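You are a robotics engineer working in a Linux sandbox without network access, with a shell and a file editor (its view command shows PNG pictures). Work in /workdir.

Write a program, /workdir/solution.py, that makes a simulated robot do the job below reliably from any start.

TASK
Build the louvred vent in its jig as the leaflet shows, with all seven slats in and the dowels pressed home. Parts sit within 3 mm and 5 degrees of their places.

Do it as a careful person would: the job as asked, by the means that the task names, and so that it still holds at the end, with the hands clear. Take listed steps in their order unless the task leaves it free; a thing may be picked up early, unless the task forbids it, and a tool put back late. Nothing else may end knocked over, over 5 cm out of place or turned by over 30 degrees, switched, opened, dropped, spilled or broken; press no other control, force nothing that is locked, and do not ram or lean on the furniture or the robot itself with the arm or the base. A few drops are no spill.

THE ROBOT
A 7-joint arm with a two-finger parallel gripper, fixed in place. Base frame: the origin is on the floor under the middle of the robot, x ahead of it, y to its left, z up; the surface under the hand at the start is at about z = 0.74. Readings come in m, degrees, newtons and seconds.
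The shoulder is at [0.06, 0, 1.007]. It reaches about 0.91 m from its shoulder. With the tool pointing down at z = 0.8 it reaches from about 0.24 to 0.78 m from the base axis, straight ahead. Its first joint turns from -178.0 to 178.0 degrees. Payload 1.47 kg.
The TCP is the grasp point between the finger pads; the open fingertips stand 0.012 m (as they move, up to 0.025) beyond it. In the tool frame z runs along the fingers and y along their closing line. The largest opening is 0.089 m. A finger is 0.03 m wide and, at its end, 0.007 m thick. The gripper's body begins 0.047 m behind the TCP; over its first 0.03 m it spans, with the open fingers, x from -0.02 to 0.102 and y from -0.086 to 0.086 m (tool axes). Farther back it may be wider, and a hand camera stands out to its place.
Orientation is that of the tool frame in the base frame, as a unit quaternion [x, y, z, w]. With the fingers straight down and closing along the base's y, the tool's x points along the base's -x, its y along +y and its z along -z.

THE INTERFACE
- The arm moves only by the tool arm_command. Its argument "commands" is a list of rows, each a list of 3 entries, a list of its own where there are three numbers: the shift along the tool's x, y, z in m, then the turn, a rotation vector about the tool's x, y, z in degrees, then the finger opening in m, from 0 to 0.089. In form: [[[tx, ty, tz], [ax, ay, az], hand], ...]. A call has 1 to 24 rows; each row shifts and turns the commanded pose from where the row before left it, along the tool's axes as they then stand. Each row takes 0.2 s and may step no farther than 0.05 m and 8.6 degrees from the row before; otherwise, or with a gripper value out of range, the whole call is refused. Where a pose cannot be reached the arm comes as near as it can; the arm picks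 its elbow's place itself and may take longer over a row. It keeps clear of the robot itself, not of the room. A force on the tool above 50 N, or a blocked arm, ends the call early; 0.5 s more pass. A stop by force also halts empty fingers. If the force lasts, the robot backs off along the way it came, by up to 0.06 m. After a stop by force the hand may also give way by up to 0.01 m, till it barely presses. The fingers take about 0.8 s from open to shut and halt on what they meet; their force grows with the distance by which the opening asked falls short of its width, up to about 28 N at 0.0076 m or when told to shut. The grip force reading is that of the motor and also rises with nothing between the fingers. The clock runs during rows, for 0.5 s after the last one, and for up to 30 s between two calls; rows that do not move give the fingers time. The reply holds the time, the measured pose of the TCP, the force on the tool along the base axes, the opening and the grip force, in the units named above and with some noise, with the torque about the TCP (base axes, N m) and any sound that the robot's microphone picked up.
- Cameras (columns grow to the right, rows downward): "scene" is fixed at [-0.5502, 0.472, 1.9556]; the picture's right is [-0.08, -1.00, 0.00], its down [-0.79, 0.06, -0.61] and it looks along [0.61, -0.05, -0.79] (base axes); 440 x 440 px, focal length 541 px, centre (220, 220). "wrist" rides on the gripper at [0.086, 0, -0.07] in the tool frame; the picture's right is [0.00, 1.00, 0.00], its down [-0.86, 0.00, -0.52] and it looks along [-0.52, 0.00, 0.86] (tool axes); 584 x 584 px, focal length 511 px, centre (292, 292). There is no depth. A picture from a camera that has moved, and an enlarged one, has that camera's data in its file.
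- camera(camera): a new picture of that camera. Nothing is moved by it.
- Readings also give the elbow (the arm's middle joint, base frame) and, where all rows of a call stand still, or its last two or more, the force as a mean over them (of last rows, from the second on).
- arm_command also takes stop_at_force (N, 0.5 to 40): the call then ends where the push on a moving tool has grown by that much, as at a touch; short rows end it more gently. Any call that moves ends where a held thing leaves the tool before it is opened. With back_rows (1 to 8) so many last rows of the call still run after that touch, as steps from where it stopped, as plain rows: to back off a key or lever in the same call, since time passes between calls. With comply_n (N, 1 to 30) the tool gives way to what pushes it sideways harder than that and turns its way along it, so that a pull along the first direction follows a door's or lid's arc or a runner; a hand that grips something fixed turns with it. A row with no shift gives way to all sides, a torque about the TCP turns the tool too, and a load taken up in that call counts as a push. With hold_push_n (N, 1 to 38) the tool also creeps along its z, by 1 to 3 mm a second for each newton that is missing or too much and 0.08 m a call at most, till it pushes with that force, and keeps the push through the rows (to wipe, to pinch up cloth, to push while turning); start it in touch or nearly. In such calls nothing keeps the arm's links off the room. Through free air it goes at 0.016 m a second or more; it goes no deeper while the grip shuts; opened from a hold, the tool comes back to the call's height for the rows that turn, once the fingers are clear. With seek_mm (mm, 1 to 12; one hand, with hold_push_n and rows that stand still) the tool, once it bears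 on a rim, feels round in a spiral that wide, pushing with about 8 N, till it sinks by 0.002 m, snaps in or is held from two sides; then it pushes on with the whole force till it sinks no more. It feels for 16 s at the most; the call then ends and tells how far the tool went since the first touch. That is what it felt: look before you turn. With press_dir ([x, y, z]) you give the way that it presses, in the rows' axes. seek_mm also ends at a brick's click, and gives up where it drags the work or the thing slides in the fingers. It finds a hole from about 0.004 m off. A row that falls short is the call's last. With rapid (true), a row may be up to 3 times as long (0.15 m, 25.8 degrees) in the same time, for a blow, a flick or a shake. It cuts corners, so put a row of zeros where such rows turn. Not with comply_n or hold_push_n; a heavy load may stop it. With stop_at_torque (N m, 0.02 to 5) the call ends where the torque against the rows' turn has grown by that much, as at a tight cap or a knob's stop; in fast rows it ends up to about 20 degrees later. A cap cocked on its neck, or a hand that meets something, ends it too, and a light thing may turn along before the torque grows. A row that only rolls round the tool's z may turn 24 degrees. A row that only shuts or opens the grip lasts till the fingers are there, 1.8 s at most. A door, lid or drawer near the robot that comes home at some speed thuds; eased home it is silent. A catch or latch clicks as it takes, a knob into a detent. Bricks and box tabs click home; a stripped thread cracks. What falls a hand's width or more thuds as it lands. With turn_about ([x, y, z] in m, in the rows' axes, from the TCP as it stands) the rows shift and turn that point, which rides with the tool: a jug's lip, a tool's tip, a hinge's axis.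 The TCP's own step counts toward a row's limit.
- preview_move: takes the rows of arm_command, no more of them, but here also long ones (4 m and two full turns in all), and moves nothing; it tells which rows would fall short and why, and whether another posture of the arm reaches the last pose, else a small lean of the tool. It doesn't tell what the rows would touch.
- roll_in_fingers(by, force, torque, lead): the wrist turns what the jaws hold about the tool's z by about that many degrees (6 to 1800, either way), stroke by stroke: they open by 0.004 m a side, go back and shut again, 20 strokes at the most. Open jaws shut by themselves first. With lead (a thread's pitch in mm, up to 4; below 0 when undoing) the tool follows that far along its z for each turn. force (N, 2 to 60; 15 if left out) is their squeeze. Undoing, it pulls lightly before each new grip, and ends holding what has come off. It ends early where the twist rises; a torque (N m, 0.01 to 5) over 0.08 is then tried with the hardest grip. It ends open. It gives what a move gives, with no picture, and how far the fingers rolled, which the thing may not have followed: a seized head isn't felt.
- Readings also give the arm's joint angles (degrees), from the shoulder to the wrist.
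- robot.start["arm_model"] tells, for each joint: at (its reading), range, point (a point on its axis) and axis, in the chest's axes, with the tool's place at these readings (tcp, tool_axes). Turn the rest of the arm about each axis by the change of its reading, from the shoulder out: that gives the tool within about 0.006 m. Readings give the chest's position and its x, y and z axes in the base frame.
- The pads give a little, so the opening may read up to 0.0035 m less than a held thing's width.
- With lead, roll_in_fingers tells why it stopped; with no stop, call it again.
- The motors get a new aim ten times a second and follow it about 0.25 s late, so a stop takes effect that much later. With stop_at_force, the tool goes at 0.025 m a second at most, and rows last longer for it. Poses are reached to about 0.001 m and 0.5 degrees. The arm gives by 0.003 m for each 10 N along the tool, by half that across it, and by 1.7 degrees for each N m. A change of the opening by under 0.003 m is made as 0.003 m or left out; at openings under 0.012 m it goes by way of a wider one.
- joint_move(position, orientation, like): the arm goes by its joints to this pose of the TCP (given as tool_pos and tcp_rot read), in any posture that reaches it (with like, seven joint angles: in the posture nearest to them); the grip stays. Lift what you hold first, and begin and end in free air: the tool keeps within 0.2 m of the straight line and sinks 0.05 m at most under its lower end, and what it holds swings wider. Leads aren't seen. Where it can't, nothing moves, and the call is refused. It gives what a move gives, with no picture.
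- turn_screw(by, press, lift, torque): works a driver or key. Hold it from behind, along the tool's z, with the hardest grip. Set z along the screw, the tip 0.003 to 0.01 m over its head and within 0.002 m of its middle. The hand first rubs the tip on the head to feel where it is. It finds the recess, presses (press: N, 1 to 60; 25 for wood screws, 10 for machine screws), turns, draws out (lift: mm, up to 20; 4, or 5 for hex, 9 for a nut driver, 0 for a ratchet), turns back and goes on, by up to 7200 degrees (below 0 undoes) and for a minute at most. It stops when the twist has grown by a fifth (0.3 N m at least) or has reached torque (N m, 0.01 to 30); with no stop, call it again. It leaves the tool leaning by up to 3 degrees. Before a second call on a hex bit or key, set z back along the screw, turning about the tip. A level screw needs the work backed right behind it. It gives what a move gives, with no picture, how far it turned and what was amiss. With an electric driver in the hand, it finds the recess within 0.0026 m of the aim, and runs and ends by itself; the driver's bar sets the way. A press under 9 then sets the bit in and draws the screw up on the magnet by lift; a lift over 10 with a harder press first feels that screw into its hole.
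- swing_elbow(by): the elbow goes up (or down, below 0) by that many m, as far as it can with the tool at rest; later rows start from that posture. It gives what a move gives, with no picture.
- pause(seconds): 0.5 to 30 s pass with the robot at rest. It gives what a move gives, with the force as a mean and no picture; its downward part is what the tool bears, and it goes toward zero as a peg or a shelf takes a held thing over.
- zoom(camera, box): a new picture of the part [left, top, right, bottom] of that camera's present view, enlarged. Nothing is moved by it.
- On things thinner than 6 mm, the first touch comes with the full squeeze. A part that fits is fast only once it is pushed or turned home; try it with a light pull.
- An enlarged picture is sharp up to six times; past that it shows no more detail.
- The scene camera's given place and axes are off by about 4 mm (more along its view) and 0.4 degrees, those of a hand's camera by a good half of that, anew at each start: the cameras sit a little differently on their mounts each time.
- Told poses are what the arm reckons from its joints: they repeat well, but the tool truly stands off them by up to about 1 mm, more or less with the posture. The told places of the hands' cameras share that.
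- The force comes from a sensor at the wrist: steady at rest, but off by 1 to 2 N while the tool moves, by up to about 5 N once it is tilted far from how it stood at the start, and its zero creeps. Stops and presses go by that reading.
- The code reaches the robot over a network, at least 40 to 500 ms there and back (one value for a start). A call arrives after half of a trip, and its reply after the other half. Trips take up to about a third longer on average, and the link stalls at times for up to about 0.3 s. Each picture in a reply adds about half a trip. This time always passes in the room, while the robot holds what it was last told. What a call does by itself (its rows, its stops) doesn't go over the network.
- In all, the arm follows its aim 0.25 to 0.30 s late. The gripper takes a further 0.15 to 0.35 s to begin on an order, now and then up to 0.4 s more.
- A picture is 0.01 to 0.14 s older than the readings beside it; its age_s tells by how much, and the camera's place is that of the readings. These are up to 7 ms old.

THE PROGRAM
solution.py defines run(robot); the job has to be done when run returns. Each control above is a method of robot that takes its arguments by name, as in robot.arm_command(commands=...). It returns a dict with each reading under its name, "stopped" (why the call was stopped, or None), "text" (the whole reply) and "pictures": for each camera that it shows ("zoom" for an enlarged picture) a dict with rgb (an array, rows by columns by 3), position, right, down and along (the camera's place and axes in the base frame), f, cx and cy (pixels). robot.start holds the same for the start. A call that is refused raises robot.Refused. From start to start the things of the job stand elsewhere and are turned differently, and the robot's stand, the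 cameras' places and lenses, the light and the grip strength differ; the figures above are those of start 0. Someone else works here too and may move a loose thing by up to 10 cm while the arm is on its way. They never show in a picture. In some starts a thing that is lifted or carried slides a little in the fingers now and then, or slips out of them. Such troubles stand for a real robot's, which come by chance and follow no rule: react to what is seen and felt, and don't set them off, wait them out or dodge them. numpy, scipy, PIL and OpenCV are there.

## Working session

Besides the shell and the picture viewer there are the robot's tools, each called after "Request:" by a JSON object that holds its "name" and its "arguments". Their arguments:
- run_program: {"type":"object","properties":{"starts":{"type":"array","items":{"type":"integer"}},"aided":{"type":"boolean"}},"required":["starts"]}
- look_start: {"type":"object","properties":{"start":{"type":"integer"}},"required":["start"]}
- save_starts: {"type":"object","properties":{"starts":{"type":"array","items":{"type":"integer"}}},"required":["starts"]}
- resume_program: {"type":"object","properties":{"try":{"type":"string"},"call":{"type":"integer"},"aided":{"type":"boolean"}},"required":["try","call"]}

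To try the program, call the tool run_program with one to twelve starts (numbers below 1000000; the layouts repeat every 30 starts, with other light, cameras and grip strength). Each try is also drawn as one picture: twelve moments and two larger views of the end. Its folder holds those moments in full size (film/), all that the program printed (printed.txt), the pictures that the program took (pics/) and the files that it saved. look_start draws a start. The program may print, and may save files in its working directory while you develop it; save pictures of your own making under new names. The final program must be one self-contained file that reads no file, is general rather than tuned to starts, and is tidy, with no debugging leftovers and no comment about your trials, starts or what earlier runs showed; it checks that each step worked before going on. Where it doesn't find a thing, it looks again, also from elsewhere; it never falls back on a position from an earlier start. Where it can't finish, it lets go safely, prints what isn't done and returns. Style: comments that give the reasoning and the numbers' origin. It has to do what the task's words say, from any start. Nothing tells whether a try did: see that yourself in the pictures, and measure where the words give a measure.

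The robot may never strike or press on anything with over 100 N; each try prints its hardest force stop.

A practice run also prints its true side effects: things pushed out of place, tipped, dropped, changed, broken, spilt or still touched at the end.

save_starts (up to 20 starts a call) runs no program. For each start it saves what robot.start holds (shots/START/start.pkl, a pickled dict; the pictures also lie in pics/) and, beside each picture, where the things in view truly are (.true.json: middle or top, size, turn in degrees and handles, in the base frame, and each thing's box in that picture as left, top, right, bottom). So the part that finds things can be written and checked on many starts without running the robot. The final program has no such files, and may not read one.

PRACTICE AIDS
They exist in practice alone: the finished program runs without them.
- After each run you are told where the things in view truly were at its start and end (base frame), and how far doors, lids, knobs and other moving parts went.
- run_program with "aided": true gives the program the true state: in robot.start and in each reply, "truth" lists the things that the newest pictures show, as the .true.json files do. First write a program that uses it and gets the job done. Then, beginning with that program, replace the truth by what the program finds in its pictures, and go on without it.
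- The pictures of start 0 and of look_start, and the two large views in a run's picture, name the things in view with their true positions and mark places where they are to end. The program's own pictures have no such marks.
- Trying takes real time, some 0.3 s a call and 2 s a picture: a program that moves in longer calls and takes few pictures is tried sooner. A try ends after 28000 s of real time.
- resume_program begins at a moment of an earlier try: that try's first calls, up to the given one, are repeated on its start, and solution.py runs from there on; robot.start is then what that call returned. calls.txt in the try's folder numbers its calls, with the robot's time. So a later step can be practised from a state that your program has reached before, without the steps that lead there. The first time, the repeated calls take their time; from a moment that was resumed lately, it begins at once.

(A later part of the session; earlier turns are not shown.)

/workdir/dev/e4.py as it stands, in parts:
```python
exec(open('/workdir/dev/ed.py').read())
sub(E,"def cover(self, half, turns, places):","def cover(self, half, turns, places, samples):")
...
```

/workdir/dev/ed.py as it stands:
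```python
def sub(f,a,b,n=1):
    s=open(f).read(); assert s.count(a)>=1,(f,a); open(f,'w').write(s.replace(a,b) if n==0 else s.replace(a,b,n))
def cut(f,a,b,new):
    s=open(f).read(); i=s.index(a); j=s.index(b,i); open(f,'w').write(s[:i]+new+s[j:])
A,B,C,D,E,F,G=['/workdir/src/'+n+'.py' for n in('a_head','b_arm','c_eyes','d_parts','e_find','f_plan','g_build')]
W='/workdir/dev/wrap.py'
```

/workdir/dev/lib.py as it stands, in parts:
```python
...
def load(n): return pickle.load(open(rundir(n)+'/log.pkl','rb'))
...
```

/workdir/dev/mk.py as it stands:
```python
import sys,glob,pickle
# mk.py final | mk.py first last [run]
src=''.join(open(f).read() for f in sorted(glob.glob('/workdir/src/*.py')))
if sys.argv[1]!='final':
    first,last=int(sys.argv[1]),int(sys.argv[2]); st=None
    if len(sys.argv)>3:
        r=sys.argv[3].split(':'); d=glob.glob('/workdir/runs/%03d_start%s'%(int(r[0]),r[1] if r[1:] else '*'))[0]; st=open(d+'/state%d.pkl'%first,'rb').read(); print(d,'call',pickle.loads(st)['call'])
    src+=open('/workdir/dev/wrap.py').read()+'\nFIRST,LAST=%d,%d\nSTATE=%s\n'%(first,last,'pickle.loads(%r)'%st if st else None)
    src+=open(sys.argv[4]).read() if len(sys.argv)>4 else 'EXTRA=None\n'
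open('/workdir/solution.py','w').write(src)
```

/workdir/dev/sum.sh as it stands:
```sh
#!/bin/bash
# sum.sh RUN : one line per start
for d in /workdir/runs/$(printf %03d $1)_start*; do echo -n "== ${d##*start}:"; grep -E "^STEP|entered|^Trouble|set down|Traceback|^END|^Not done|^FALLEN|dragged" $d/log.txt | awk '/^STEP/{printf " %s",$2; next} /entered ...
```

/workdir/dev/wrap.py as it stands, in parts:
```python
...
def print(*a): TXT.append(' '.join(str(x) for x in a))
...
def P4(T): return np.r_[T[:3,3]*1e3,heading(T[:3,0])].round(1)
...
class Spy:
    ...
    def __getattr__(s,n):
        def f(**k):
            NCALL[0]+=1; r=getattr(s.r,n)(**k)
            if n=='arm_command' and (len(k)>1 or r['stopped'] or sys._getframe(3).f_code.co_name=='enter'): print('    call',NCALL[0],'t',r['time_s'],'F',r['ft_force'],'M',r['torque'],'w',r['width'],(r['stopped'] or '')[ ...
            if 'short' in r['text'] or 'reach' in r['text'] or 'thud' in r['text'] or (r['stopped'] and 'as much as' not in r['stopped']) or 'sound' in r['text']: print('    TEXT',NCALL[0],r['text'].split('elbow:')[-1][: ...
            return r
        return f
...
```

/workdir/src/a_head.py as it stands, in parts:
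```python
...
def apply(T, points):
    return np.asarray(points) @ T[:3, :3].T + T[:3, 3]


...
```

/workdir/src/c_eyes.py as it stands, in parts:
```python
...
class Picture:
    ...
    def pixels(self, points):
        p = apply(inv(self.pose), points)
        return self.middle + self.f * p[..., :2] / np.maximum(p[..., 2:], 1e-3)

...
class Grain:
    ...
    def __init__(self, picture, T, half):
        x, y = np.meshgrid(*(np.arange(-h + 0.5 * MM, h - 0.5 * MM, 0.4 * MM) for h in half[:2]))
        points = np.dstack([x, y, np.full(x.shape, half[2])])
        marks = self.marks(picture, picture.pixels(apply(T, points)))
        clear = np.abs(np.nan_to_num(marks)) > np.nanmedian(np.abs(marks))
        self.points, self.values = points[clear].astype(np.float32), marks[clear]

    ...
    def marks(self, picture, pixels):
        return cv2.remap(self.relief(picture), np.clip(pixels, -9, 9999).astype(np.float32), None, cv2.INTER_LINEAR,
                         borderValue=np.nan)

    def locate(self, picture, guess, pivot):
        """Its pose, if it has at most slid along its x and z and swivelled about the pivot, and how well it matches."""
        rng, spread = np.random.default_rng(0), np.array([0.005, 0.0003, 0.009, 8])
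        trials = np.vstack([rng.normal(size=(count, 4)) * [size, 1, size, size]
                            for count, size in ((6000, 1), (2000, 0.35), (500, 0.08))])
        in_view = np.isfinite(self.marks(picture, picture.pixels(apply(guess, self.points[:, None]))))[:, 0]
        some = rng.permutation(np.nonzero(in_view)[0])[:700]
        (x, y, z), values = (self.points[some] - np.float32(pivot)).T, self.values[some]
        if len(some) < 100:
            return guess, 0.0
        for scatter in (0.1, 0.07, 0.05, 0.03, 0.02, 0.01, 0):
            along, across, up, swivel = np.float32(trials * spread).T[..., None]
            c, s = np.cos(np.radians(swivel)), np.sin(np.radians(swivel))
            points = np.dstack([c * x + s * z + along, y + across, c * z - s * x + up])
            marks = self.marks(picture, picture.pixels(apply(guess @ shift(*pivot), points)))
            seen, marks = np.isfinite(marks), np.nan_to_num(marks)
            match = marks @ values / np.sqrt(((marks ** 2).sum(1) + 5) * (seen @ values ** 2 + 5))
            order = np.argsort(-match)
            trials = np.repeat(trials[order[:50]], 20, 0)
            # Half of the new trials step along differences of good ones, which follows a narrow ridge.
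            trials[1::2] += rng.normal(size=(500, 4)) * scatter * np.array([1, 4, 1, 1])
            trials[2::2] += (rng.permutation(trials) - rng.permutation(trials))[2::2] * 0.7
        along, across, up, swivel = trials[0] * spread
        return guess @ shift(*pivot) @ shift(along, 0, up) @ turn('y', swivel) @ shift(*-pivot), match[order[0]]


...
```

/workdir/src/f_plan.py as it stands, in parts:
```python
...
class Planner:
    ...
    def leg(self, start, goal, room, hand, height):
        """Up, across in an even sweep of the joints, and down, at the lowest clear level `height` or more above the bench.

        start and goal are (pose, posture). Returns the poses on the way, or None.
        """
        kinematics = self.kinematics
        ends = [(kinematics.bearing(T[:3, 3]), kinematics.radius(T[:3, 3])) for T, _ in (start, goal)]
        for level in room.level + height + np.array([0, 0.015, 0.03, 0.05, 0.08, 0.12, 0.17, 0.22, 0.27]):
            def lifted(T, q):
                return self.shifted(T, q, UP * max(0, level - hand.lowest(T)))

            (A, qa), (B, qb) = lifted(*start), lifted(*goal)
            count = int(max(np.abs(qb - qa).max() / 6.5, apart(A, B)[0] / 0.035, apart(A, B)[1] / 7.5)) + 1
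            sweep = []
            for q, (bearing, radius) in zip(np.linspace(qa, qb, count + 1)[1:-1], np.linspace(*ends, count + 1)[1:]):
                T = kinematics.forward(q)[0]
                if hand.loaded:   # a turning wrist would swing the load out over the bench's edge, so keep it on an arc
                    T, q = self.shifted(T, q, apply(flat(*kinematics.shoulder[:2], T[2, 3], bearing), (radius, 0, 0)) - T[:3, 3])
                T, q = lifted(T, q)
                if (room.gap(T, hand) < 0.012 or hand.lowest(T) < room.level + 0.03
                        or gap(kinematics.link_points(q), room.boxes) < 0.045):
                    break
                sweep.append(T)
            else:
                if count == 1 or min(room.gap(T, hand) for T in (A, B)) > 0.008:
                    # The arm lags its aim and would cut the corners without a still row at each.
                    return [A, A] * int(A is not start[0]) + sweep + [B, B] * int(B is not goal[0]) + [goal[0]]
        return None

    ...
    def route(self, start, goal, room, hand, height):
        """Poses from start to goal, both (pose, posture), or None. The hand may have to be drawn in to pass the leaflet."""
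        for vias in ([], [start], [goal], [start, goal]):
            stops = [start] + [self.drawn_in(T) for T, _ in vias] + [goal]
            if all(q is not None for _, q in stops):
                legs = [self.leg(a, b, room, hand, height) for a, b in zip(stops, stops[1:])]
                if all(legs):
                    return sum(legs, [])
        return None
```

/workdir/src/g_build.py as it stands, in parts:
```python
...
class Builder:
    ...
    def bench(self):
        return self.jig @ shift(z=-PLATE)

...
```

View /workdir/pics/v.png

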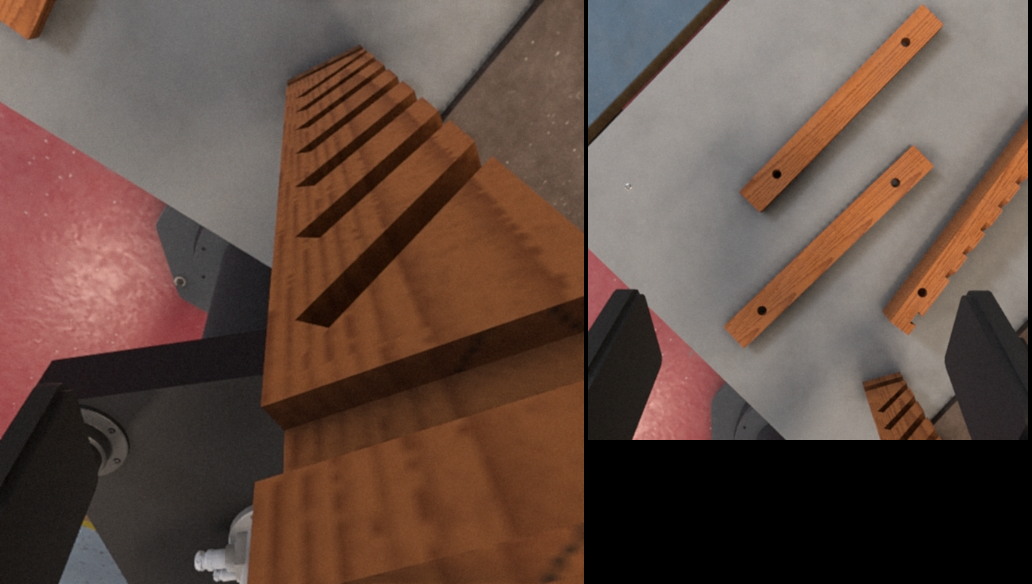

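```bash
cd /workdir && python - <<'EOF'
exec(open('/workdir/dev/ed.py').read())
sub(F,'''                    return [A, A] * int(A is not start[0]) + sweep + [B, B] * int(B is not goal[0]) + [goal[0]]''','''                    return [A, A, *sweep, B, B]''')
sub(F,"                    return sum(legs, [])","                    return sum(legs, []) + [goal[0]]")
sub(F,'''        """Up, across in an even sweep of the joints, and down, at the lowest clear level `height` or more above the bench.

        start and goal are (pose, posture). Returns the poses on the way, or None.''','''        """From over start to over goal in an even sweep of the joints, at the lowest clear level `height` or more up.

        start and goal are (pose, posture). Returns the poses on the way, or None.''')
sub(C,'''        clear = np.abs(np.nan_to_num(marks)) > np.nanmedian(np.abs(marks))
''','''        clear = np.abs(np.nan_to_num(marks)) > np.nanmedian(np.abs(marks))
''')
sub(C,"np.isfinite(self.marks(picture, picture.pixels(apply(guess, self.points[:, None]))))[:, 0]\n        some = rng.permutation(np.nonzero(in_view)[0])[:700]",
 "np.isfinite(self.marks(picture, picture.pixels(apply(guess, self.points[some, None]))))[:, 0]\n        some = some[in_view][:700]")
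sub(C,"        in_view = np.isfinite(self.marks","        some = rng.permutation(len(self.points))[:20000]\n        if len(some) < 100:\n            return guess, 0.0\n        in_view = np.isfinite(self.marks")
sub(W,"print('    TEXT',NCALL[0],r['text'].split('elbow:')[-1][:400].replace('\\n',' | '))","print('    TEXT',NCALL[0],r.get('joint angles'),r['text'].split('chest axes:')[-1][50:350].replace('\\n',' | '))")
EOF
dev/sum.sh 27; ls runs/027_start{6,11}/state* | tr '\n' ' '; f(){ grep -vE "STOCK|fit <lambda>|fit find_f|^    call.*w 0\.[0-9]* $|fit calib|fit look|frame|fit see_seated" $1 | cut -c1-${2:-170}; }; f runs/027_start11/log.txt | awk '/^STEP 3/{p=1} p' | grep -vE "^    at|grain|hold pic|call" | head -42
```

```text
== 0: 0[DROPPED.]F 0[left jamb is not where it was.]F 0d[a move was stopped: stopped in row 21: the force on the tool]F 0 1[DROPPED.]F 1[Traceback (most recent call last):]
== 11: 0[DROPPED.]FFF 0d 1[DROPPED.] 1[part slipped out of the fingers.]F 1 2[DROPPED.]F 2 3[DROPPED.]FF 3dx[a pose is out of reach.][a pose is out of reach.]FF 3ddddd[no grip takes a end rail to its place.]F 3ddFgdFFFg[no grip takes a end rail to its place.]F 3dFgdFFFgd[no grip takes a end rail to its place.]F 3FgdFFFgdFg[no grip takes a end rail to its place.][Not done far rail] END 2491.7
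== 4: 0[DROPPED.]F 0 1[DROPPED.]F 1d[a move was stopped: stopped in row 24: the force on the tool]F 1xxxxxxxx[right jamb does not go in.]d 1 2[DROPPED.] 2 3[DROPPED.] 3 4[DROPPED.]F 4d[part slipped out of the fingers.]F 4d[slat is not where it was.]FF 4[slat is not where it was.]F 4[slat is not where it was.]F 4[slat is not where it was.]FF 4[slat is not where it was.][Not done slat 1] END 1759.2
== 6: 0[DROPPED.]F 0dd[a move was stopped: stopped in row 20: the arm was blocked (][a move was stopped: stopped in row 18: the arm was blocked (]F 0[Traceback (most recent call last):]
runs/027_start11/state0.pkl runs/027_start11/state0_1.pkl runs/027_start11/state1.pkl runs/027_start11/state1_2.pkl runs/027_start11/state1_3.pkl runs/027_start11/state2.pkl runs/027_start11/state2_4.pkl runs/027_start11/state3.pkl runs/027_start11/state3_10.pkl runs/027_start11/state3_5.pkl runs/027_start11/state3_7.pkl runs/027_start11/state3_8.pkl runs/027_start11/state3_9.pkl runs/027_start11/state8.pkl runs/027_start6/state0.pkl runs/027_start6/state0_1.pkl runs/027_start6/state0_3.pkl     close see_part pic 99 [-0.89 -0.33  0.    0.    0.   -0.05]
  picked end rail grip [   1.67   -0.     23.15   -0.   -165.     -0.  ] cost 0.0 w 0.018
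DROP f 0.26 [473.2 -41.5 902.8 -92.4]
Trouble: DROPPED.
    leftovers 7 pics cover 2.29 (array([486.1, -67.6, 790.6, -75. ]), array([-0.33,  0.94, -0.03]))
    leftovers 11 pics cover 19.42 (array([486.4, -67.6, 790.7, -75. ]), array([-0.35,  0.94, -0.05]))
FALLEN end rail [(array([486.5, -67.3, 790.7, -74.3]), array([-0.32,  0.95,  0.01]))]
    leftovers 14 pics cover 5.13 (array([487. , -67.8, 789.8, -75.1]), array([-0.35,  0.93,  0.07]))
    leftovers 18 pics cover 22.48 (array([486.6, -68. , 790.3, -75. ]), array([-0.33,  0.94, -0.01]))
FALLEN end rail [(array([486.4, -67.2, 790.7, 105.5]), array([0.32, 0.95, 0.  ]))]
  stage axis 2 onward False 188
    close see_part pic 123 [-0.34 -0.18  0.89  0.15 -0.09 -0.02]
  picked end rail grip [   5.94   21.15   -0.    -41.77 -100.84  100.84] cost 1.5 w 0.046
  set down [ 455.9 -119.8  816.6 -150.1]
  stage axis 0 onward True 76
    close see_part pic 125 [-0.    0.06 -1.33 -0.05  0.03  0.02]
  picked end rail grip [   3.9    -0.     24.25   -0.   -150.     -0.  ] cost 0.6 w 0.018
    seat error 14.5 1.2 19.0
  entered False aim (0, 0) drift [-0.05 -0.13 -0.41 -0.01]
  backed out True
    TEXT 429  [0.2942, 0.1791, 1.046] | out of reach, approached as far as the arm can: row 2 (row 2: the arm is stretched; short by 0.004 m and 2.0 degrees) | joints all
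Trouble: a pose is out of reach.
    TEXT 434  [0.2919, 0.179, 1.0571] | out of reach, approached as far as the arm can: row 2 (row 2: the arm is stretched; short by 0.007 m and 0.0 degrees) | joints all
Trouble: a pose is out of reach.
    leftovers 16 pics cover 7.96 (array([ 648.4,  275.6,  775.2, -150.9]), array([-0.06,  1.  ,  0.  ]))
    leftovers 20 pics cover 25.44 (array([ 647.4,  275.1,  774.3, -150.7]), array([-0.04,  1.  ,  0.01]))
FALLEN end rail [(array([647.5, 275.5, 774.4,  29.3]), array([0.04, 1.  , 0.03]))]
    leftovers 16 pics cover 6.55 (array([727.2, 147.3, 789.8, 122.7]), array([-0.62,  0.63, -0.47]))
    leftovers 18 pics cover 16.86 (array([729.3, 147.8, 793.3, 123.9]), array([-0.67,  0.57, -0.48]))
FALLEN dowel [(array([730.3, 147.4, 793.4, 118.5]), array([-0.59,  0.  ,  0.81]))]
  stage axis 2 onward False 188
  stage axis 0 onward False 76
    close see_part pic 152 [-0.61  0.12 -0.3   0.23 -0.47  0.06]
  picked end rail grip [ 0.  17.4 -0.  90.   0.   0. ] cost 0.0 w 0.046
  set down [ 415.6 -238.9  749.   -30.1]
  stage axis 1 open True 276
  stage axis 2 onward False 188
  stage axis 0 onward False 76
    close see_part pic 154 [ 0.42 -0.03  0.    0.   -0.   -0.03]
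  picked end rail grip [ 0.  17.4 -0.  90.   0.   0. ] cost 0.0 w 0.046
  set down [ 415.7 -240.1  749.   -30.1]
  stage axis 1 open True 276
```

```bash
cd /workdir && awk '/close see_part pic 125/{p=1} p' runs/027_start11/log.txt | head -24 | cut -c1-260; grep -E "FALLEN|leftovers|^STOCK" runs/027_start11/log.txt | head -12 | sed -E "s/\('(slat|cover strip|end rail|left jamb|right jamb)', [^)]*\),? ?//g" | cut -c1-330
```

```text
    close see_part pic 125 [-0.    0.06 -1.33 -0.05  0.03  0.02]
    call 417 t 889.5 F [-0.1, -0.5, -0.1] M [0.05, 0.07, -0.01] w 0.0276 
    call 419 t 892.8 F [-0.1, -0.6, -0.5] M [0.05, 0.09, 0.0] w 0.018 
  picked end rail grip [   3.9    -0.     24.25   -0.   -150.     -0.  ] cost 0.6 w 0.018
    at [632.  288.6 860.5 -90.2] q [ 34  61   4  43 -27  95 129] off [ 0.44  0.44 -0.79]
    grain 0.67 [ 0.23 -0.15 -1.69]
    close see_hold pic 126 None
    hold pic 126 True [ 0.23 -0.   -0.15 -1.69]
    fit see_frame pic 126 d [ 0.14 -0.05 -0.41  0.    0.   -0.01] share 0.96 n 109
    call 424 t 905.5 F [-0.2, -1.3, 4.2] M [0.24, -0.01, 0.06] w 0.018 
    call 425 t 909.0 F [-0.3, -0.2, 0.8] M [-0.01, -0.02, 0.01] w 0.018 stopped in row 15: the force on the tool changed by as much as was ask
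    call 426 t 910.1 F [-0.2, -0.5, 0.5] M [-0.01, -0.03, 0.02] w 0.018 
    grain 0.61 [ -2.45   2.07 -19.06]
    close see_hold pic 127 None
    hold pic 127 True [ -2.45   0.     2.07 -19.06]
    seat error 14.5 1.2 19.0
  entered False aim (0, 0) drift [-0.05 -0.13 -0.41 -0.01]
    call 428 t 916.0 F [0.0, -0.3, -0.3] M [0.05, -0.06, 0.04] w 0.018 
  backed out True
    TEXT 429  [0.2942, 0.1791, 1.046] | out of reach, approached as far as the arm can: row 2 (row 2: the arm is stretched; short by 0.004 m and 2.0 degrees) | joints allow a turn about the tool's z of: [50.0, -300.0] | chest position: [-0.0001, 0.0001, 1.007]
Trouble: a pose is out of reach.
  recover call 429 w 0.018 [632.9 272.8 884.3 -90.8]
    TEXT 434  [0.2919, 0.179, 1.0571] | out of reach, approached as far as the arm can: row 2 (row 2: the arm is stretched; short by 0.007 m and 0.0 degrees) | joints allow a turn about the tool's z of: [60.0, -300.0] | chest position: [-0.0001, 0.0001, 1.007]
Trouble: a pose is out of reach.
STOCK [('dowel block', 525, -134, 750, 0), ('slat block', 553, 40, 752, 79), ('dowel', 740, -10, 745, 66), ('dowel', 656, -92, 745, 110), ('dowel', 662, -170, 745, 103), ('dowel', 859, 16, 745, 9)] [712.7 282.1 744.7  -2.3]
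    leftovers 8 pics cover 3.02 (array([515.4, 398.4, 772.7, -35.7]), array([0.07, 0.89, 0.46]))
    leftovers 12 pics cover 10.27 (array([515.5, 398.5, 771.7, -35.5]), array([0.07, 0.87, 0.49]))
FALLEN left jamb [(array([515.3, 398.3, 770.2, 144.4]), array([-0.07, -0.85,  0.52]))]
    leftovers 16 pics cover 5.71 (array([513.9, 398.6, 771.3, 144.2]), array([-0.07,  0.9 ,  0.42]))
    leftovers 20 pics cover 13.11 (array([515.1, 397.9, 771. , 143.9]), array([-0.06,  0.89,  0.46]))
FALLEN left jamb [(array([515.1, 398.4, 770.5, -35.5]), array([ 0.07, -0.91,  0.4 ]))]
    leftovers 16 pics cover 6.47 (array([726.8, 147. , 789.3, 121.7]), array([-0.61,  0.63, -0.48]))
    leftovers 18 pics cover 16.79 (array([729.1, 148.3, 793.4, 125. ]), array([-0.7 ,  0.54, -0.48]))
FALLEN dowel [(array([730.6, 148.6, 794.4, 121.5]), array([-0.65,  0.  ,  0.76]))]
STOCK [('dowel block', 526, -135, 750, 0), ('slat block', 553, 39, 752, 79), ('dowel', 656, -92, 745, 110), ('dowel', 740, -10, 745, 67), ('dowel', 662, -170, 745, 102), ('dowel', 731, 149, 794, 122)] [712.8 281.8 744.7  -2.3]
STOCK [('dowel block', 525, -135, 750, 0), ('slat block', 553, 40, 752, 79), ('dowel', 656, -92, 745, 109), ('dowel', 740, -10, 745, 67), ('dowel', 662, -170, 745, 102), ('dowel', 859, 16, 745, 9)] [712.7 282.1 744.9  -2.4]
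```

```bash
cd /workdir && awk '/^STEP 4/{p=1} p' runs/027_start4/log.txt | grep -vE "STOCK|fit <lambda>|^    call.*w 0\.[0-9]* $|fit calib|fit look|frame|fit see_seated|^    at" | head -60 | cut -c1-170;  awk '/^STEP 1/{n++} n==3' runs/027_start4/log.txt | grep -E "picked|hold pic|seat error|entered|grain" | head -16
```

```text
STEP 4 slat 1 call 435 t 967.6 real 1036
    close see_part pic 123 [-0.69 -0.43  0.    0.    0.    0.13]
  picked slat grip [ -5.65   0.    36.55 169.14   0.    61.56] cost 0.8 w 0.0072
DROP f 0.18 [457.4 163.5 895.9 160.3]
Trouble: DROPPED.
  recover call 444 w 0.0 [457.5 164.1 895.8 160.3]
    leftovers 8 pics cover 0.77 (array([473.6, 148.3, 776.7, 145.4]), array([-0.24,  0.97,  0.03]))
    leftovers 12 pics cover 6.94 (array([476.5, 144.8, 767.3, 142.1]), array([-0.02,  0.99,  0.11]))
    fit find_fallen pic 125 d [ 0.06 -0.69  0.3   5.99  0.44  1.15] share 0.81 n 1590
    fit find_fallen pic 125 d [-0.   -0.    0.01  0.23  0.03  0.02] share 0.80 n 1571
FALLEN slat [(array([476.7, 145.1, 766.6, -37.4]), array([0., 1., 0.]))]
STEP 4 slat 1 call 485 t 1084.8 real 1148
  stage axis 2 onward False 264
  stage axis 0 onward False 224
    close see_part pic 137 [ 0.03 -0.1  -0.   -0.    0.    0.01]
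  picked slat grip [ -70.     19.88   -0.      0.    127.28 -127.28] cost 1.5 w 0.0499
    hold pic 138 True [-0.03  0.31 -0.07  0.07]
    call 497 t 1125.3 F [1.0, -0.7, 0.4] M [0.16, 0.16, -0.05] w 0.0499 stopped in row 14: the force on the tool changed by as much as was ask
  set down [187.  512.1 742.8  45. ]
  stage axis 1 open True 588
  stage axis 2 onward False 264
    close see_part pic 139 [ 0.55 -0.07  0.   -0.   -0.    0.35]
    call 505 t 1145.2 F [1.1, -0.7, 0.4] M [0.08, 0.08, -0.2] w 0.06 stopped in row 9: the force on the tool changed by as much as was aske
  picked slat grip [   5.36   23.87   -0.    -41.77 -100.84  100.84] cost 2.0 w 0.0499
    call 510 t 1156.5 F [0.4, -0.1, -0.3] M [0.03, 0.06, -0.13] w 0.0301 stopped in row 17: the held thing left the tool; the commanded pose is
    TEXT 510  [0.2149, 0.2081, 1.1521] | joints allow a turn about the tool's z of: [290.0, -90.0] | chest position: [0.0002, -0.0001, 1.007] | chest axes: [[1.0, -0.0001
Trouble: the part slipped out of the fingers.
  recover call 510 w 0.0301 [410.4 358.1 896.8 135.3]
    leftovers 8 pics cover 3.85 (array([381.2, 343.7, 786.8, 145.7]), array([-0.38,  0.92, -0.07]))
    leftovers 12 pics cover 19.03 (array([381. , 343.9, 786.5, 145.3]), array([-0.4 ,  0.91, -0.05]))
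    fit find_fallen pic 141 d [ 0.23 -0.44  0.01  0.6   0.7   0.21] share 0.92 n 2410
    fit find_fallen pic 141 d [ 0.   -0.   -0.    0.01  0.01  0.  ] share 0.92 n 2404
FALLEN slat [(array([381. , 343.9, 786. , -34. ]), array([0.4 , 0.92, 0.07]))]
STEP 4 slat 1 call 547 t 1238.4 real 1317
  stage axis 2 onward False 264
    close see_part pic 153 [ 0.81  0.36  1.42 -0.59  0.12 -0.  ]
  picked slat grip [   5.36   19.07   -0.    -41.77 -100.84  100.84] cost 1.5 w 0.0499
    hold pic 154 True [-0.98 -0.79 -0.02  0.02]
    call 558 t 1274.2 F [1.3, -0.5, 0.4] M [0.08, 0.14, -0.22] w 0.0499 stopped in row 14: the force on the tool changed by as much as was ask
  set down [495.5 127.5 823.8 -66.1]
  stage axis 0 onward True 224
    close see_part pic 155 None
Trouble: the slat is not where it was.
  recover call 563 w 0.0888 [415.9 187.2 833.2 142.9]
    leftovers 8 pics cover 0.16 (array([497.4, 137.2, 833.7, -29.2]), array([ 0.99,  0.03, -0.14]))
FALLEN slat []
    leftovers 16 pics cover 0.30 (array([602.8, 477.3, 828.5, -85.6]), array([ 0.94,  0.01, -0.34]))
    leftovers 20 pics cover 0.29 (array([612.4, 502.7, 817.9,  45.8]), array([0.99, 0.07, 0.09]))
FALLEN slat []
STEP 4 slat 1 call 619 t 1409.9 real 1496
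    close see_part pic 177 None
Trouble: the slat is not where it was.
  recover call 621 w 0.0888 [515.6 149.4 874.3 142.9]
    leftovers 16 pics cover 0.94 (array([ 478.5,  106.9,  832.4, -151.2]), array([ 1.  , -0.08,  0.03]))
    leftovers 20 pics cover 4.08 (array([ 478.8,  107.9,  822.3, -122.2]), array([ 0.99, -0.11, -0.01]))
    fit find_fallen pic 179 d [ 1.59 -0.23 -0.23 -0.05  0.55 -0.99] share 0.70 n 1251
    fit find_fallen pic 179 d [ 0.01  0.05  0.03  0.01  0.03 -0.04] share 0.70 n 1252
FALLEN slat [(array([478.7, 108. , 823.9,  52.8]), array([-1.  , -0.09,  0.  ]))]
STEP 4 slat 1 call 672 t 1532.5 real 1637
    close see_part pic 199 None
  picked right jamb grip [ 33.81   0.    24.1  173.87  -0.   -46.59] cost 1.33 w 0.024
    grain 0.46 [-3.88 -0.46 -0.46]
    close see_hold pic 62 None
    hold pic 62 True [-3.88  0.   -0.46 -0.46]
    grain 0.84 [-0.64  0.69 -3.29]
    close see_hold pic 63 None
    hold pic 63 True [-0.64 -0.    0.69 -3.29]
    seat error 5.8 2.1 2.5
  entered False aim (0, 0) drift [0. 0. 0. 0.]
    grain 0.96 [ 0.02 -0.06  0.03]
    close see_hold pic 64 None
    hold pic 64 True [ 0.02 -0.   -0.06  0.03]
    grain 0.65 [-1.13  0.55 -3.01]
    close see_hold pic 65 None
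    hold pic 65 True [-1.13 -0.    0.55 -3.01]
    seat error 6.0 3.2 2.5
```

```bash
cd /workdir && cat dev/h2.py | head -12; python dev/h2.py '[(0,26),(4,154),(4,155),(4,177),(4,199),(11,126)]' 3 0.85 '(0,0,584,584)' 27
```

```text
exec(open('/workdir/dev/ov.py').read().split("if __name__")[0])
items=eval(sys.argv[1]); c=int(sys.argv[2]); k=float(sys.argv[3]); crop=eval(sys.argv[4]); run=sys.argv[5] if len(sys.argv)>5 else '17'
ims=[]
for s,i in items:
    L=load('%s:%d'%(run,s)); e=dict(L[i])
    im=draw(e,k,crop); cv2.putText(im,'%d:%d'%(s,i),(5,20),0,.6,(255,255,0),2); ims.append(im)
while len(ims)%c: ims.append(ims[0]*0)
show(vcat([hcat(ims[i:i+c]) for i in range(0,len(ims),c)]))
```

View /workdir/pics/v.png

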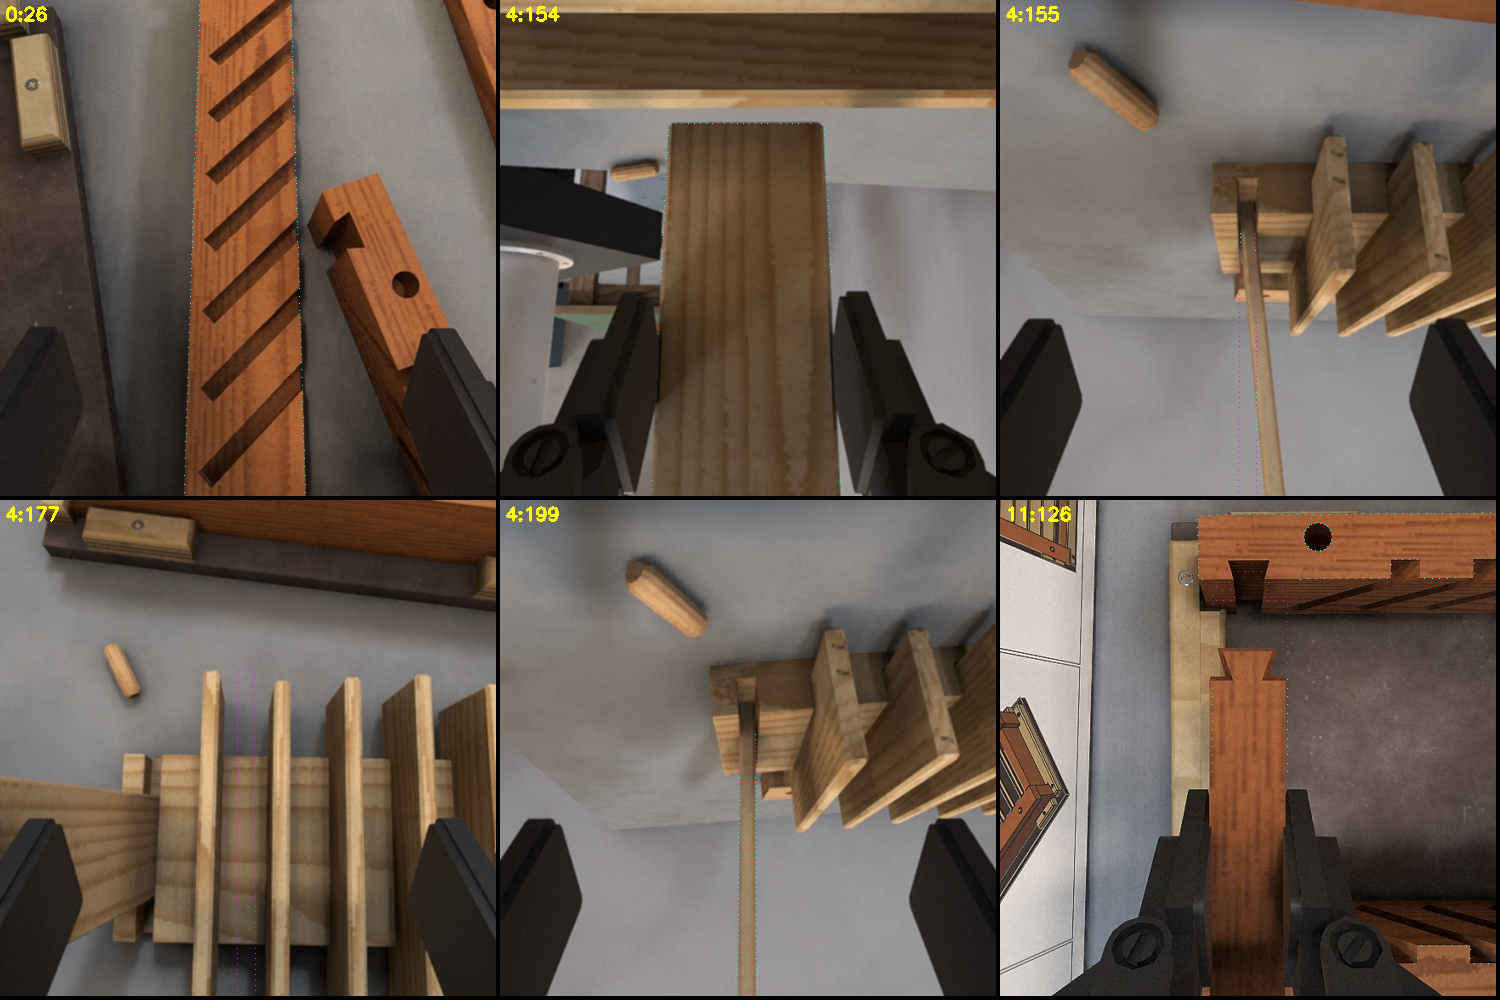

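```bash
cd /workdir && cat > dev/x8.py <<'EOF'
SKIP=range(17)
def EXTRA(b):
    r=b.robot.r; arm=b.arm; arm.aim=arm.measured
    builtins.print(arm.joints,P4(arm.aim),{k:v for k,v in r.start.items() if k not in('pictures','arm_model','text')})
    for a in (-10,10,30,60,-100,-200):
        builtins.print(a,r.preview_move(commands=[[[0,0,0],[0,0,a],0.0888]])['text'][:400])
    for d in ((0.02,0,0),(-0.02,0,0),(0,0.02,0),(0,-0.02,0),(0,0,-0.03)):
        builtins.print(d,r.preview_move(commands=[[list(d),[0,0,0],0.0888]])['text'][:300])
    r.camera(camera='scene')
EOF
python dev/mk.py 0 1 27:6 dev/x8.py; grep "fit find_fallen" -A1 runs/027_start11/log.txt | grep -B1 "FALLEN dowel" | head -4; grep -h "fit find_fallen" runs/027_start*/log.txt | awk '{print $(NF-2)}' | sort | uniq -c | tr '\n' ' '
```

```text
/workdir/runs/027_start6 call 31
    fit find_fallen pic 13 d [ 0.61  0.4   0.22 -1.38 -1.02  1.36] share 0.43 n 324
FALLEN dowel [(array([730.6, 148.6, 794.4, 121.5]), array([-0.65,  0.  ,  0.76]))]
--
    fit find_fallen pic 77 d [0.32 0.32 0.42 1.69 0.62 0.92] share 0.40 n 283
      1 0.22       1 0.23       2 0.37       1 0.38       3 0.40       2 0.43       1 0.46       1 0.47       2 0.62       1 0.65       1 0.66       2 0.70       2 0.73       1 0.76       3 0.77       2 0.78       2 0.79       1 0.80       1 0.81       1 0.86       3 0.87       5 0.88       1 0.89       2 0.90       5 0.91       3 0.92      11 0.94       8 0.95       1 0.96       8 0.97 
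```

Request:
{"name": "resume_program", "arguments": {"try": "027_start6", "call": 105}}

```text
start 6: the program ran to its end; ended at 331 s after 12 calls; force stops 0; side effects: none; picture: runs/028_start6/film.png
truly, at the start (base frame, m): jamb middle [0.18, 0.504, 0.763], turned 43.0 degrees; end rail middle [0.322, 0.127, 0.763], turned 43.0 degrees; cover strip middle [0.081, 0.626, 0.747], turned 46.0 degrees; jamb middle [0.173, 0.616, 0.763], turned -144.0 degrees; end rail middle [0.594, -0.031, 0.763], turned 129.0 degrees; cover strip middle [0.006, 0.665, 0.747], turned -133.0 degrees; slat middle [0.601, 0.332, 0.773], turned -52.0 degrees; slat middle [0.578, 0.311, 0.773], turned -52.0 degrees; slat middle [0.551, 0.295, 0.773], turned -52.0 degrees; slat middle [0.528, 0.274, 0.773], turned -52.0 degrees; slat middle [0.504, 0.253, 0.773], turned -52.0 degrees; slat middle [0.478, 0.237, 0.773], turned -52.0 degrees; slat middle [0.454, 0.217, 0.773], turned -52.0 degrees; dowel middle [0.522, 0.129, 0.745], turned -5.0 degrees; dowel middle [0.718, 0.211, 0.745], turned -132.0 degrees; dowel middle [0.364, 0.219, 0.745], turned 100.0 degrees
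truly, at the end (base frame, m): jamb middle [-0.046, 0.747, 0.752], turned -135.0 degrees; cover strip middle [0.081, 0.626, 0.747], turned 46.0 degrees; jamb middle [0.173, 0.616, 0.763], turned -144.0 degrees; end rail middle [0.594, -0.031, 0.763], turned 129.0 degrees; cover strip middle [0.006, 0.665, 0.747], turned -133.0 degrees; slat middle [0.601, 0.332, 0.773], turned -52.0 degrees; slat middle [0.578, 0.311, 0.773], turned -52.0 degrees; slat middle [0.551, 0.295, 0.773], turned -52.0 degrees; slat middle [0.528, 0.274, 0.773], turned -52.0 degrees; slat middle [0.504, 0.253, 0.773], turned -52.0 degrees; slat middle [0.478, 0.237, 0.773], turned -52.0 degrees; slat middle [0.454, 0.217, 0.773], turned -52.0 degrees; dowel middle [0.522, 0.129, 0.745], turned -5.0 degrees; dowel middle [0.364, 0.219, 0.745], turned 100.0 degrees
[107.2  56.2  -5.3  60.6 -27.6  51.   -3.7] [-47.1 744.  838.2 125.3] {'stopped': "stopped in row 20: the arm was blocked (arm near the robot's body); the commanded pose is now the measured one", 'time_s': 326.4, 'tool_pos': [-0.0471, 0.744, 0.8382], 'tcp_rot': [0.455, 0.852, 0.247, 0.075], 'ft_force': [-0.1, -0.1, -0.1], 'torque': [0.07, -0.03, -0.02], 'width': 0.0888, 'grip_force': 0.1, 'joint angles': [107.2, 56.2, -5.3, 60.6, -27.6, 51.0, -3.7], 'elbow': [-0.0158, 0.262, 1.1269], "joints allow a turn about the tool's z of": [0.0, -180.0], 'chest position': [0.0001, 0.0001, 1.007], 'chest axes': [[1.0, 0.0, 0.0], [0.0, 1.0, 0.0], [0.0, 0.0, 1.0]], 'stops so far': 1, 'stopped in row 20': "the arm was blocked (arm near the robot's body); the commanded pose is now the measured one"}
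-10 every row is in reach
10 every row is in reach
30 every row is in reach
60 every row is in reach
-100 every row is in reach
-200 would fall short: row 1 (row 1: joint 7 at its end (1 is at the shoulder); short by 0.0 m and 15.0 degrees; another posture of the arm reaches the last pose)
(0.02, 0, 0) every row is in reach
(-0.02, 0, 0) every row is in reach
(0, 0.02, 0) every row is in reach
(0, -0.02, 0) every row is in reach
(0, 0, -0.03) every row is in reach
END call 31 t 326.4 real 244
```

```bash
cd /workdir; grep -h "^    at " runs/0{1,2}*/log.txt | sed -E 's/.* q \[ *([-0-9]+) +([-0-9]+) +([-0-9]+).*/\1 \2 \3/' | sort -n | uniq | awk 'NR<=4{print} {a[NR]=$0} END{for(i=NR-14;i<=NR;i++) printf "%s | ", a[i]}'; echo; grep -l "near the robot" runs/*/log.txt; python - <<'EOF'
import pickle,glob,numpy as np
d=pickle.load(open('/workdir/runs/027_start6/state0.pkl','rb'))
print(d['model']['arm_model']['range'])
EOF
grep -n "def rise" -A7 src/g_build.py; grep -n "def take_stock" -A48 src/g_build.py
```

```text
-62 11 -1
-58 -8 -4
-57 4 0
-53 12 -1
102 1 -43 | 102 14 2 | 102 14 3 | 102 15 2 | 102 30 -4 | 102 61 3 | 103 -2 -14 | 103 58 2 | 103 60 2 | 103 8 -6 | 104 34 20 | 104 57 1 | 105 -2 -11 | 110 44 -33 | 111 18 2 | 
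runs/027_start6/log.txt
[[-175.0, 175.0], [-116.0, 118.0], [-175.0, 175.0], [-3.0, 181.0], [-175.0, 175.0], [-95.0, 178.0], [-175.0, 175.0]]
101:    def rise(self, by):
102-        """Feel the way up, and a little toward an easy reach."""
103-        arm = self.arm
104-        inward = turn('z', self.kinematics.bearing(arm.aim[:3, 3]))[:3, 0] * np.sign(0.45 - self.kinematics.radius(arm.aim[:3, 3]))
105-        arm.follow([raised(arm.aim, by / 2), shift(*inward * by / 4) @ raised(arm.aim, by)], step=0.005, stop_at_force=6)
106-
107-    def snap(self):
108-        picture = Picture(self.robot.camera(camera='wrist')['pictures']['wrist'], self.camera)
201:    def take_stock(self, pictures=None):
202-        """Find all that is not built in, looking again from elsewhere if something is missing."""
203-        wanted = {kind: kind.count - sum(thing.kind is kind for thing in self.built.values()) for kind in KINDS}
204-        pictures = pictures or self.survey()
205-        before = self.loose
206-        for last in (False, True):
207-            leaflet = find_leaflet(pictures, self.bench, AREA)
208-            self.leaflet = self.leaflet if leaflet is None else leaflet
209-            found = find_things(pictures, self.bench, AREA, wanted, self.fixtures())
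210-            self.loose = found + [thing for thing in before if thing.stray]
211-            for kind in PARTS:
212-                olds = [thing for thing in before if thing.kind is kind]
213-                if last or any(thing.stray for thing in olds):
214-                    for _ in range(wanted[kind] - sum(thing.kind is kind for thing in found)):
215-                        found += self.find_fallen(kind, pictures, found, [thing.pose for thing in olds])
216-            if last or self.leaflet is not None and len(found) == sum(wanted.values()):
217-                break
218-            pictures = pictures + self.survey()
219-        self.loose = found
220-
221-    def find_fallen(self, kind, pictures, known, guesses):
222-        """Look for a part that may lie any way up, first in the survey and then from close by; returns [part] or []."""
223-        known = known + list(self.built.values())
224-        alike = boxes_of(thing for thing in known if thing.kind.red == kind.red)
225-        unlike = boxes_of(thing for thing in known if thing.kind.red != kind.red)
226-        (unlike if kind.red else alike).extend(placed(self.jig, JIG_BOXES[1:]))
227-        unlike += placed(self.jig, JIG_BOXES[:1]) + ([] if self.leaflet is None else placed(self.leaflet, LEAFLET_BOXES))
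228-        T, cover = Leftovers(pictures, kind.red, self.bench, alike, unlike).search(kind.half, guesses)
229-        if cover < 0.3:
230-            return []
231-        pictures = pictures + self.look_round_part(kind, T)
232-        T, cover = Leftovers(pictures, kind.red, self.bench, alike, unlike).search(kind.half, [T], anywhere=False)
233-        if cover < 0.5:
234-            return []
235-        screens, swing = alike + unlike, np.degrees(2 * MM / kind.half)
236-        for _ in range(2):
237-            T, _, _ = fit(balanced(kind.outline, 4), T, pictures, [0.004, 0.002, 0.002, min(swing[1:]), swing[0], swing[0]],
238-                          kind.tint, screens)
239-        return [Thing(kind, right_way_up(kind, settled(kind, T, self.level), pictures, screens), stray=True)]
240-
241-    def look_into_jig(self, side):
242-        """A picture from the left (1) or the right; the jambs, which the jig leaves some play, are measured anew."""
243-        pictures = self.look_round_jig([90 * side]) or self.look_round_jig([0])
244-        if not pictures:
245-            raise Trouble('the jig cannot be looked into')
246-        for side, kind in JAMBS.items():
247-            if kind.name in self.built:
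248-                jamb = self.built[kind.name]
249-                T, share, count = fit(jamb_top(side), jamb.pose, pictures, [0.0012, 0.0012, 0, 0, 0, 0.3], RED,
```

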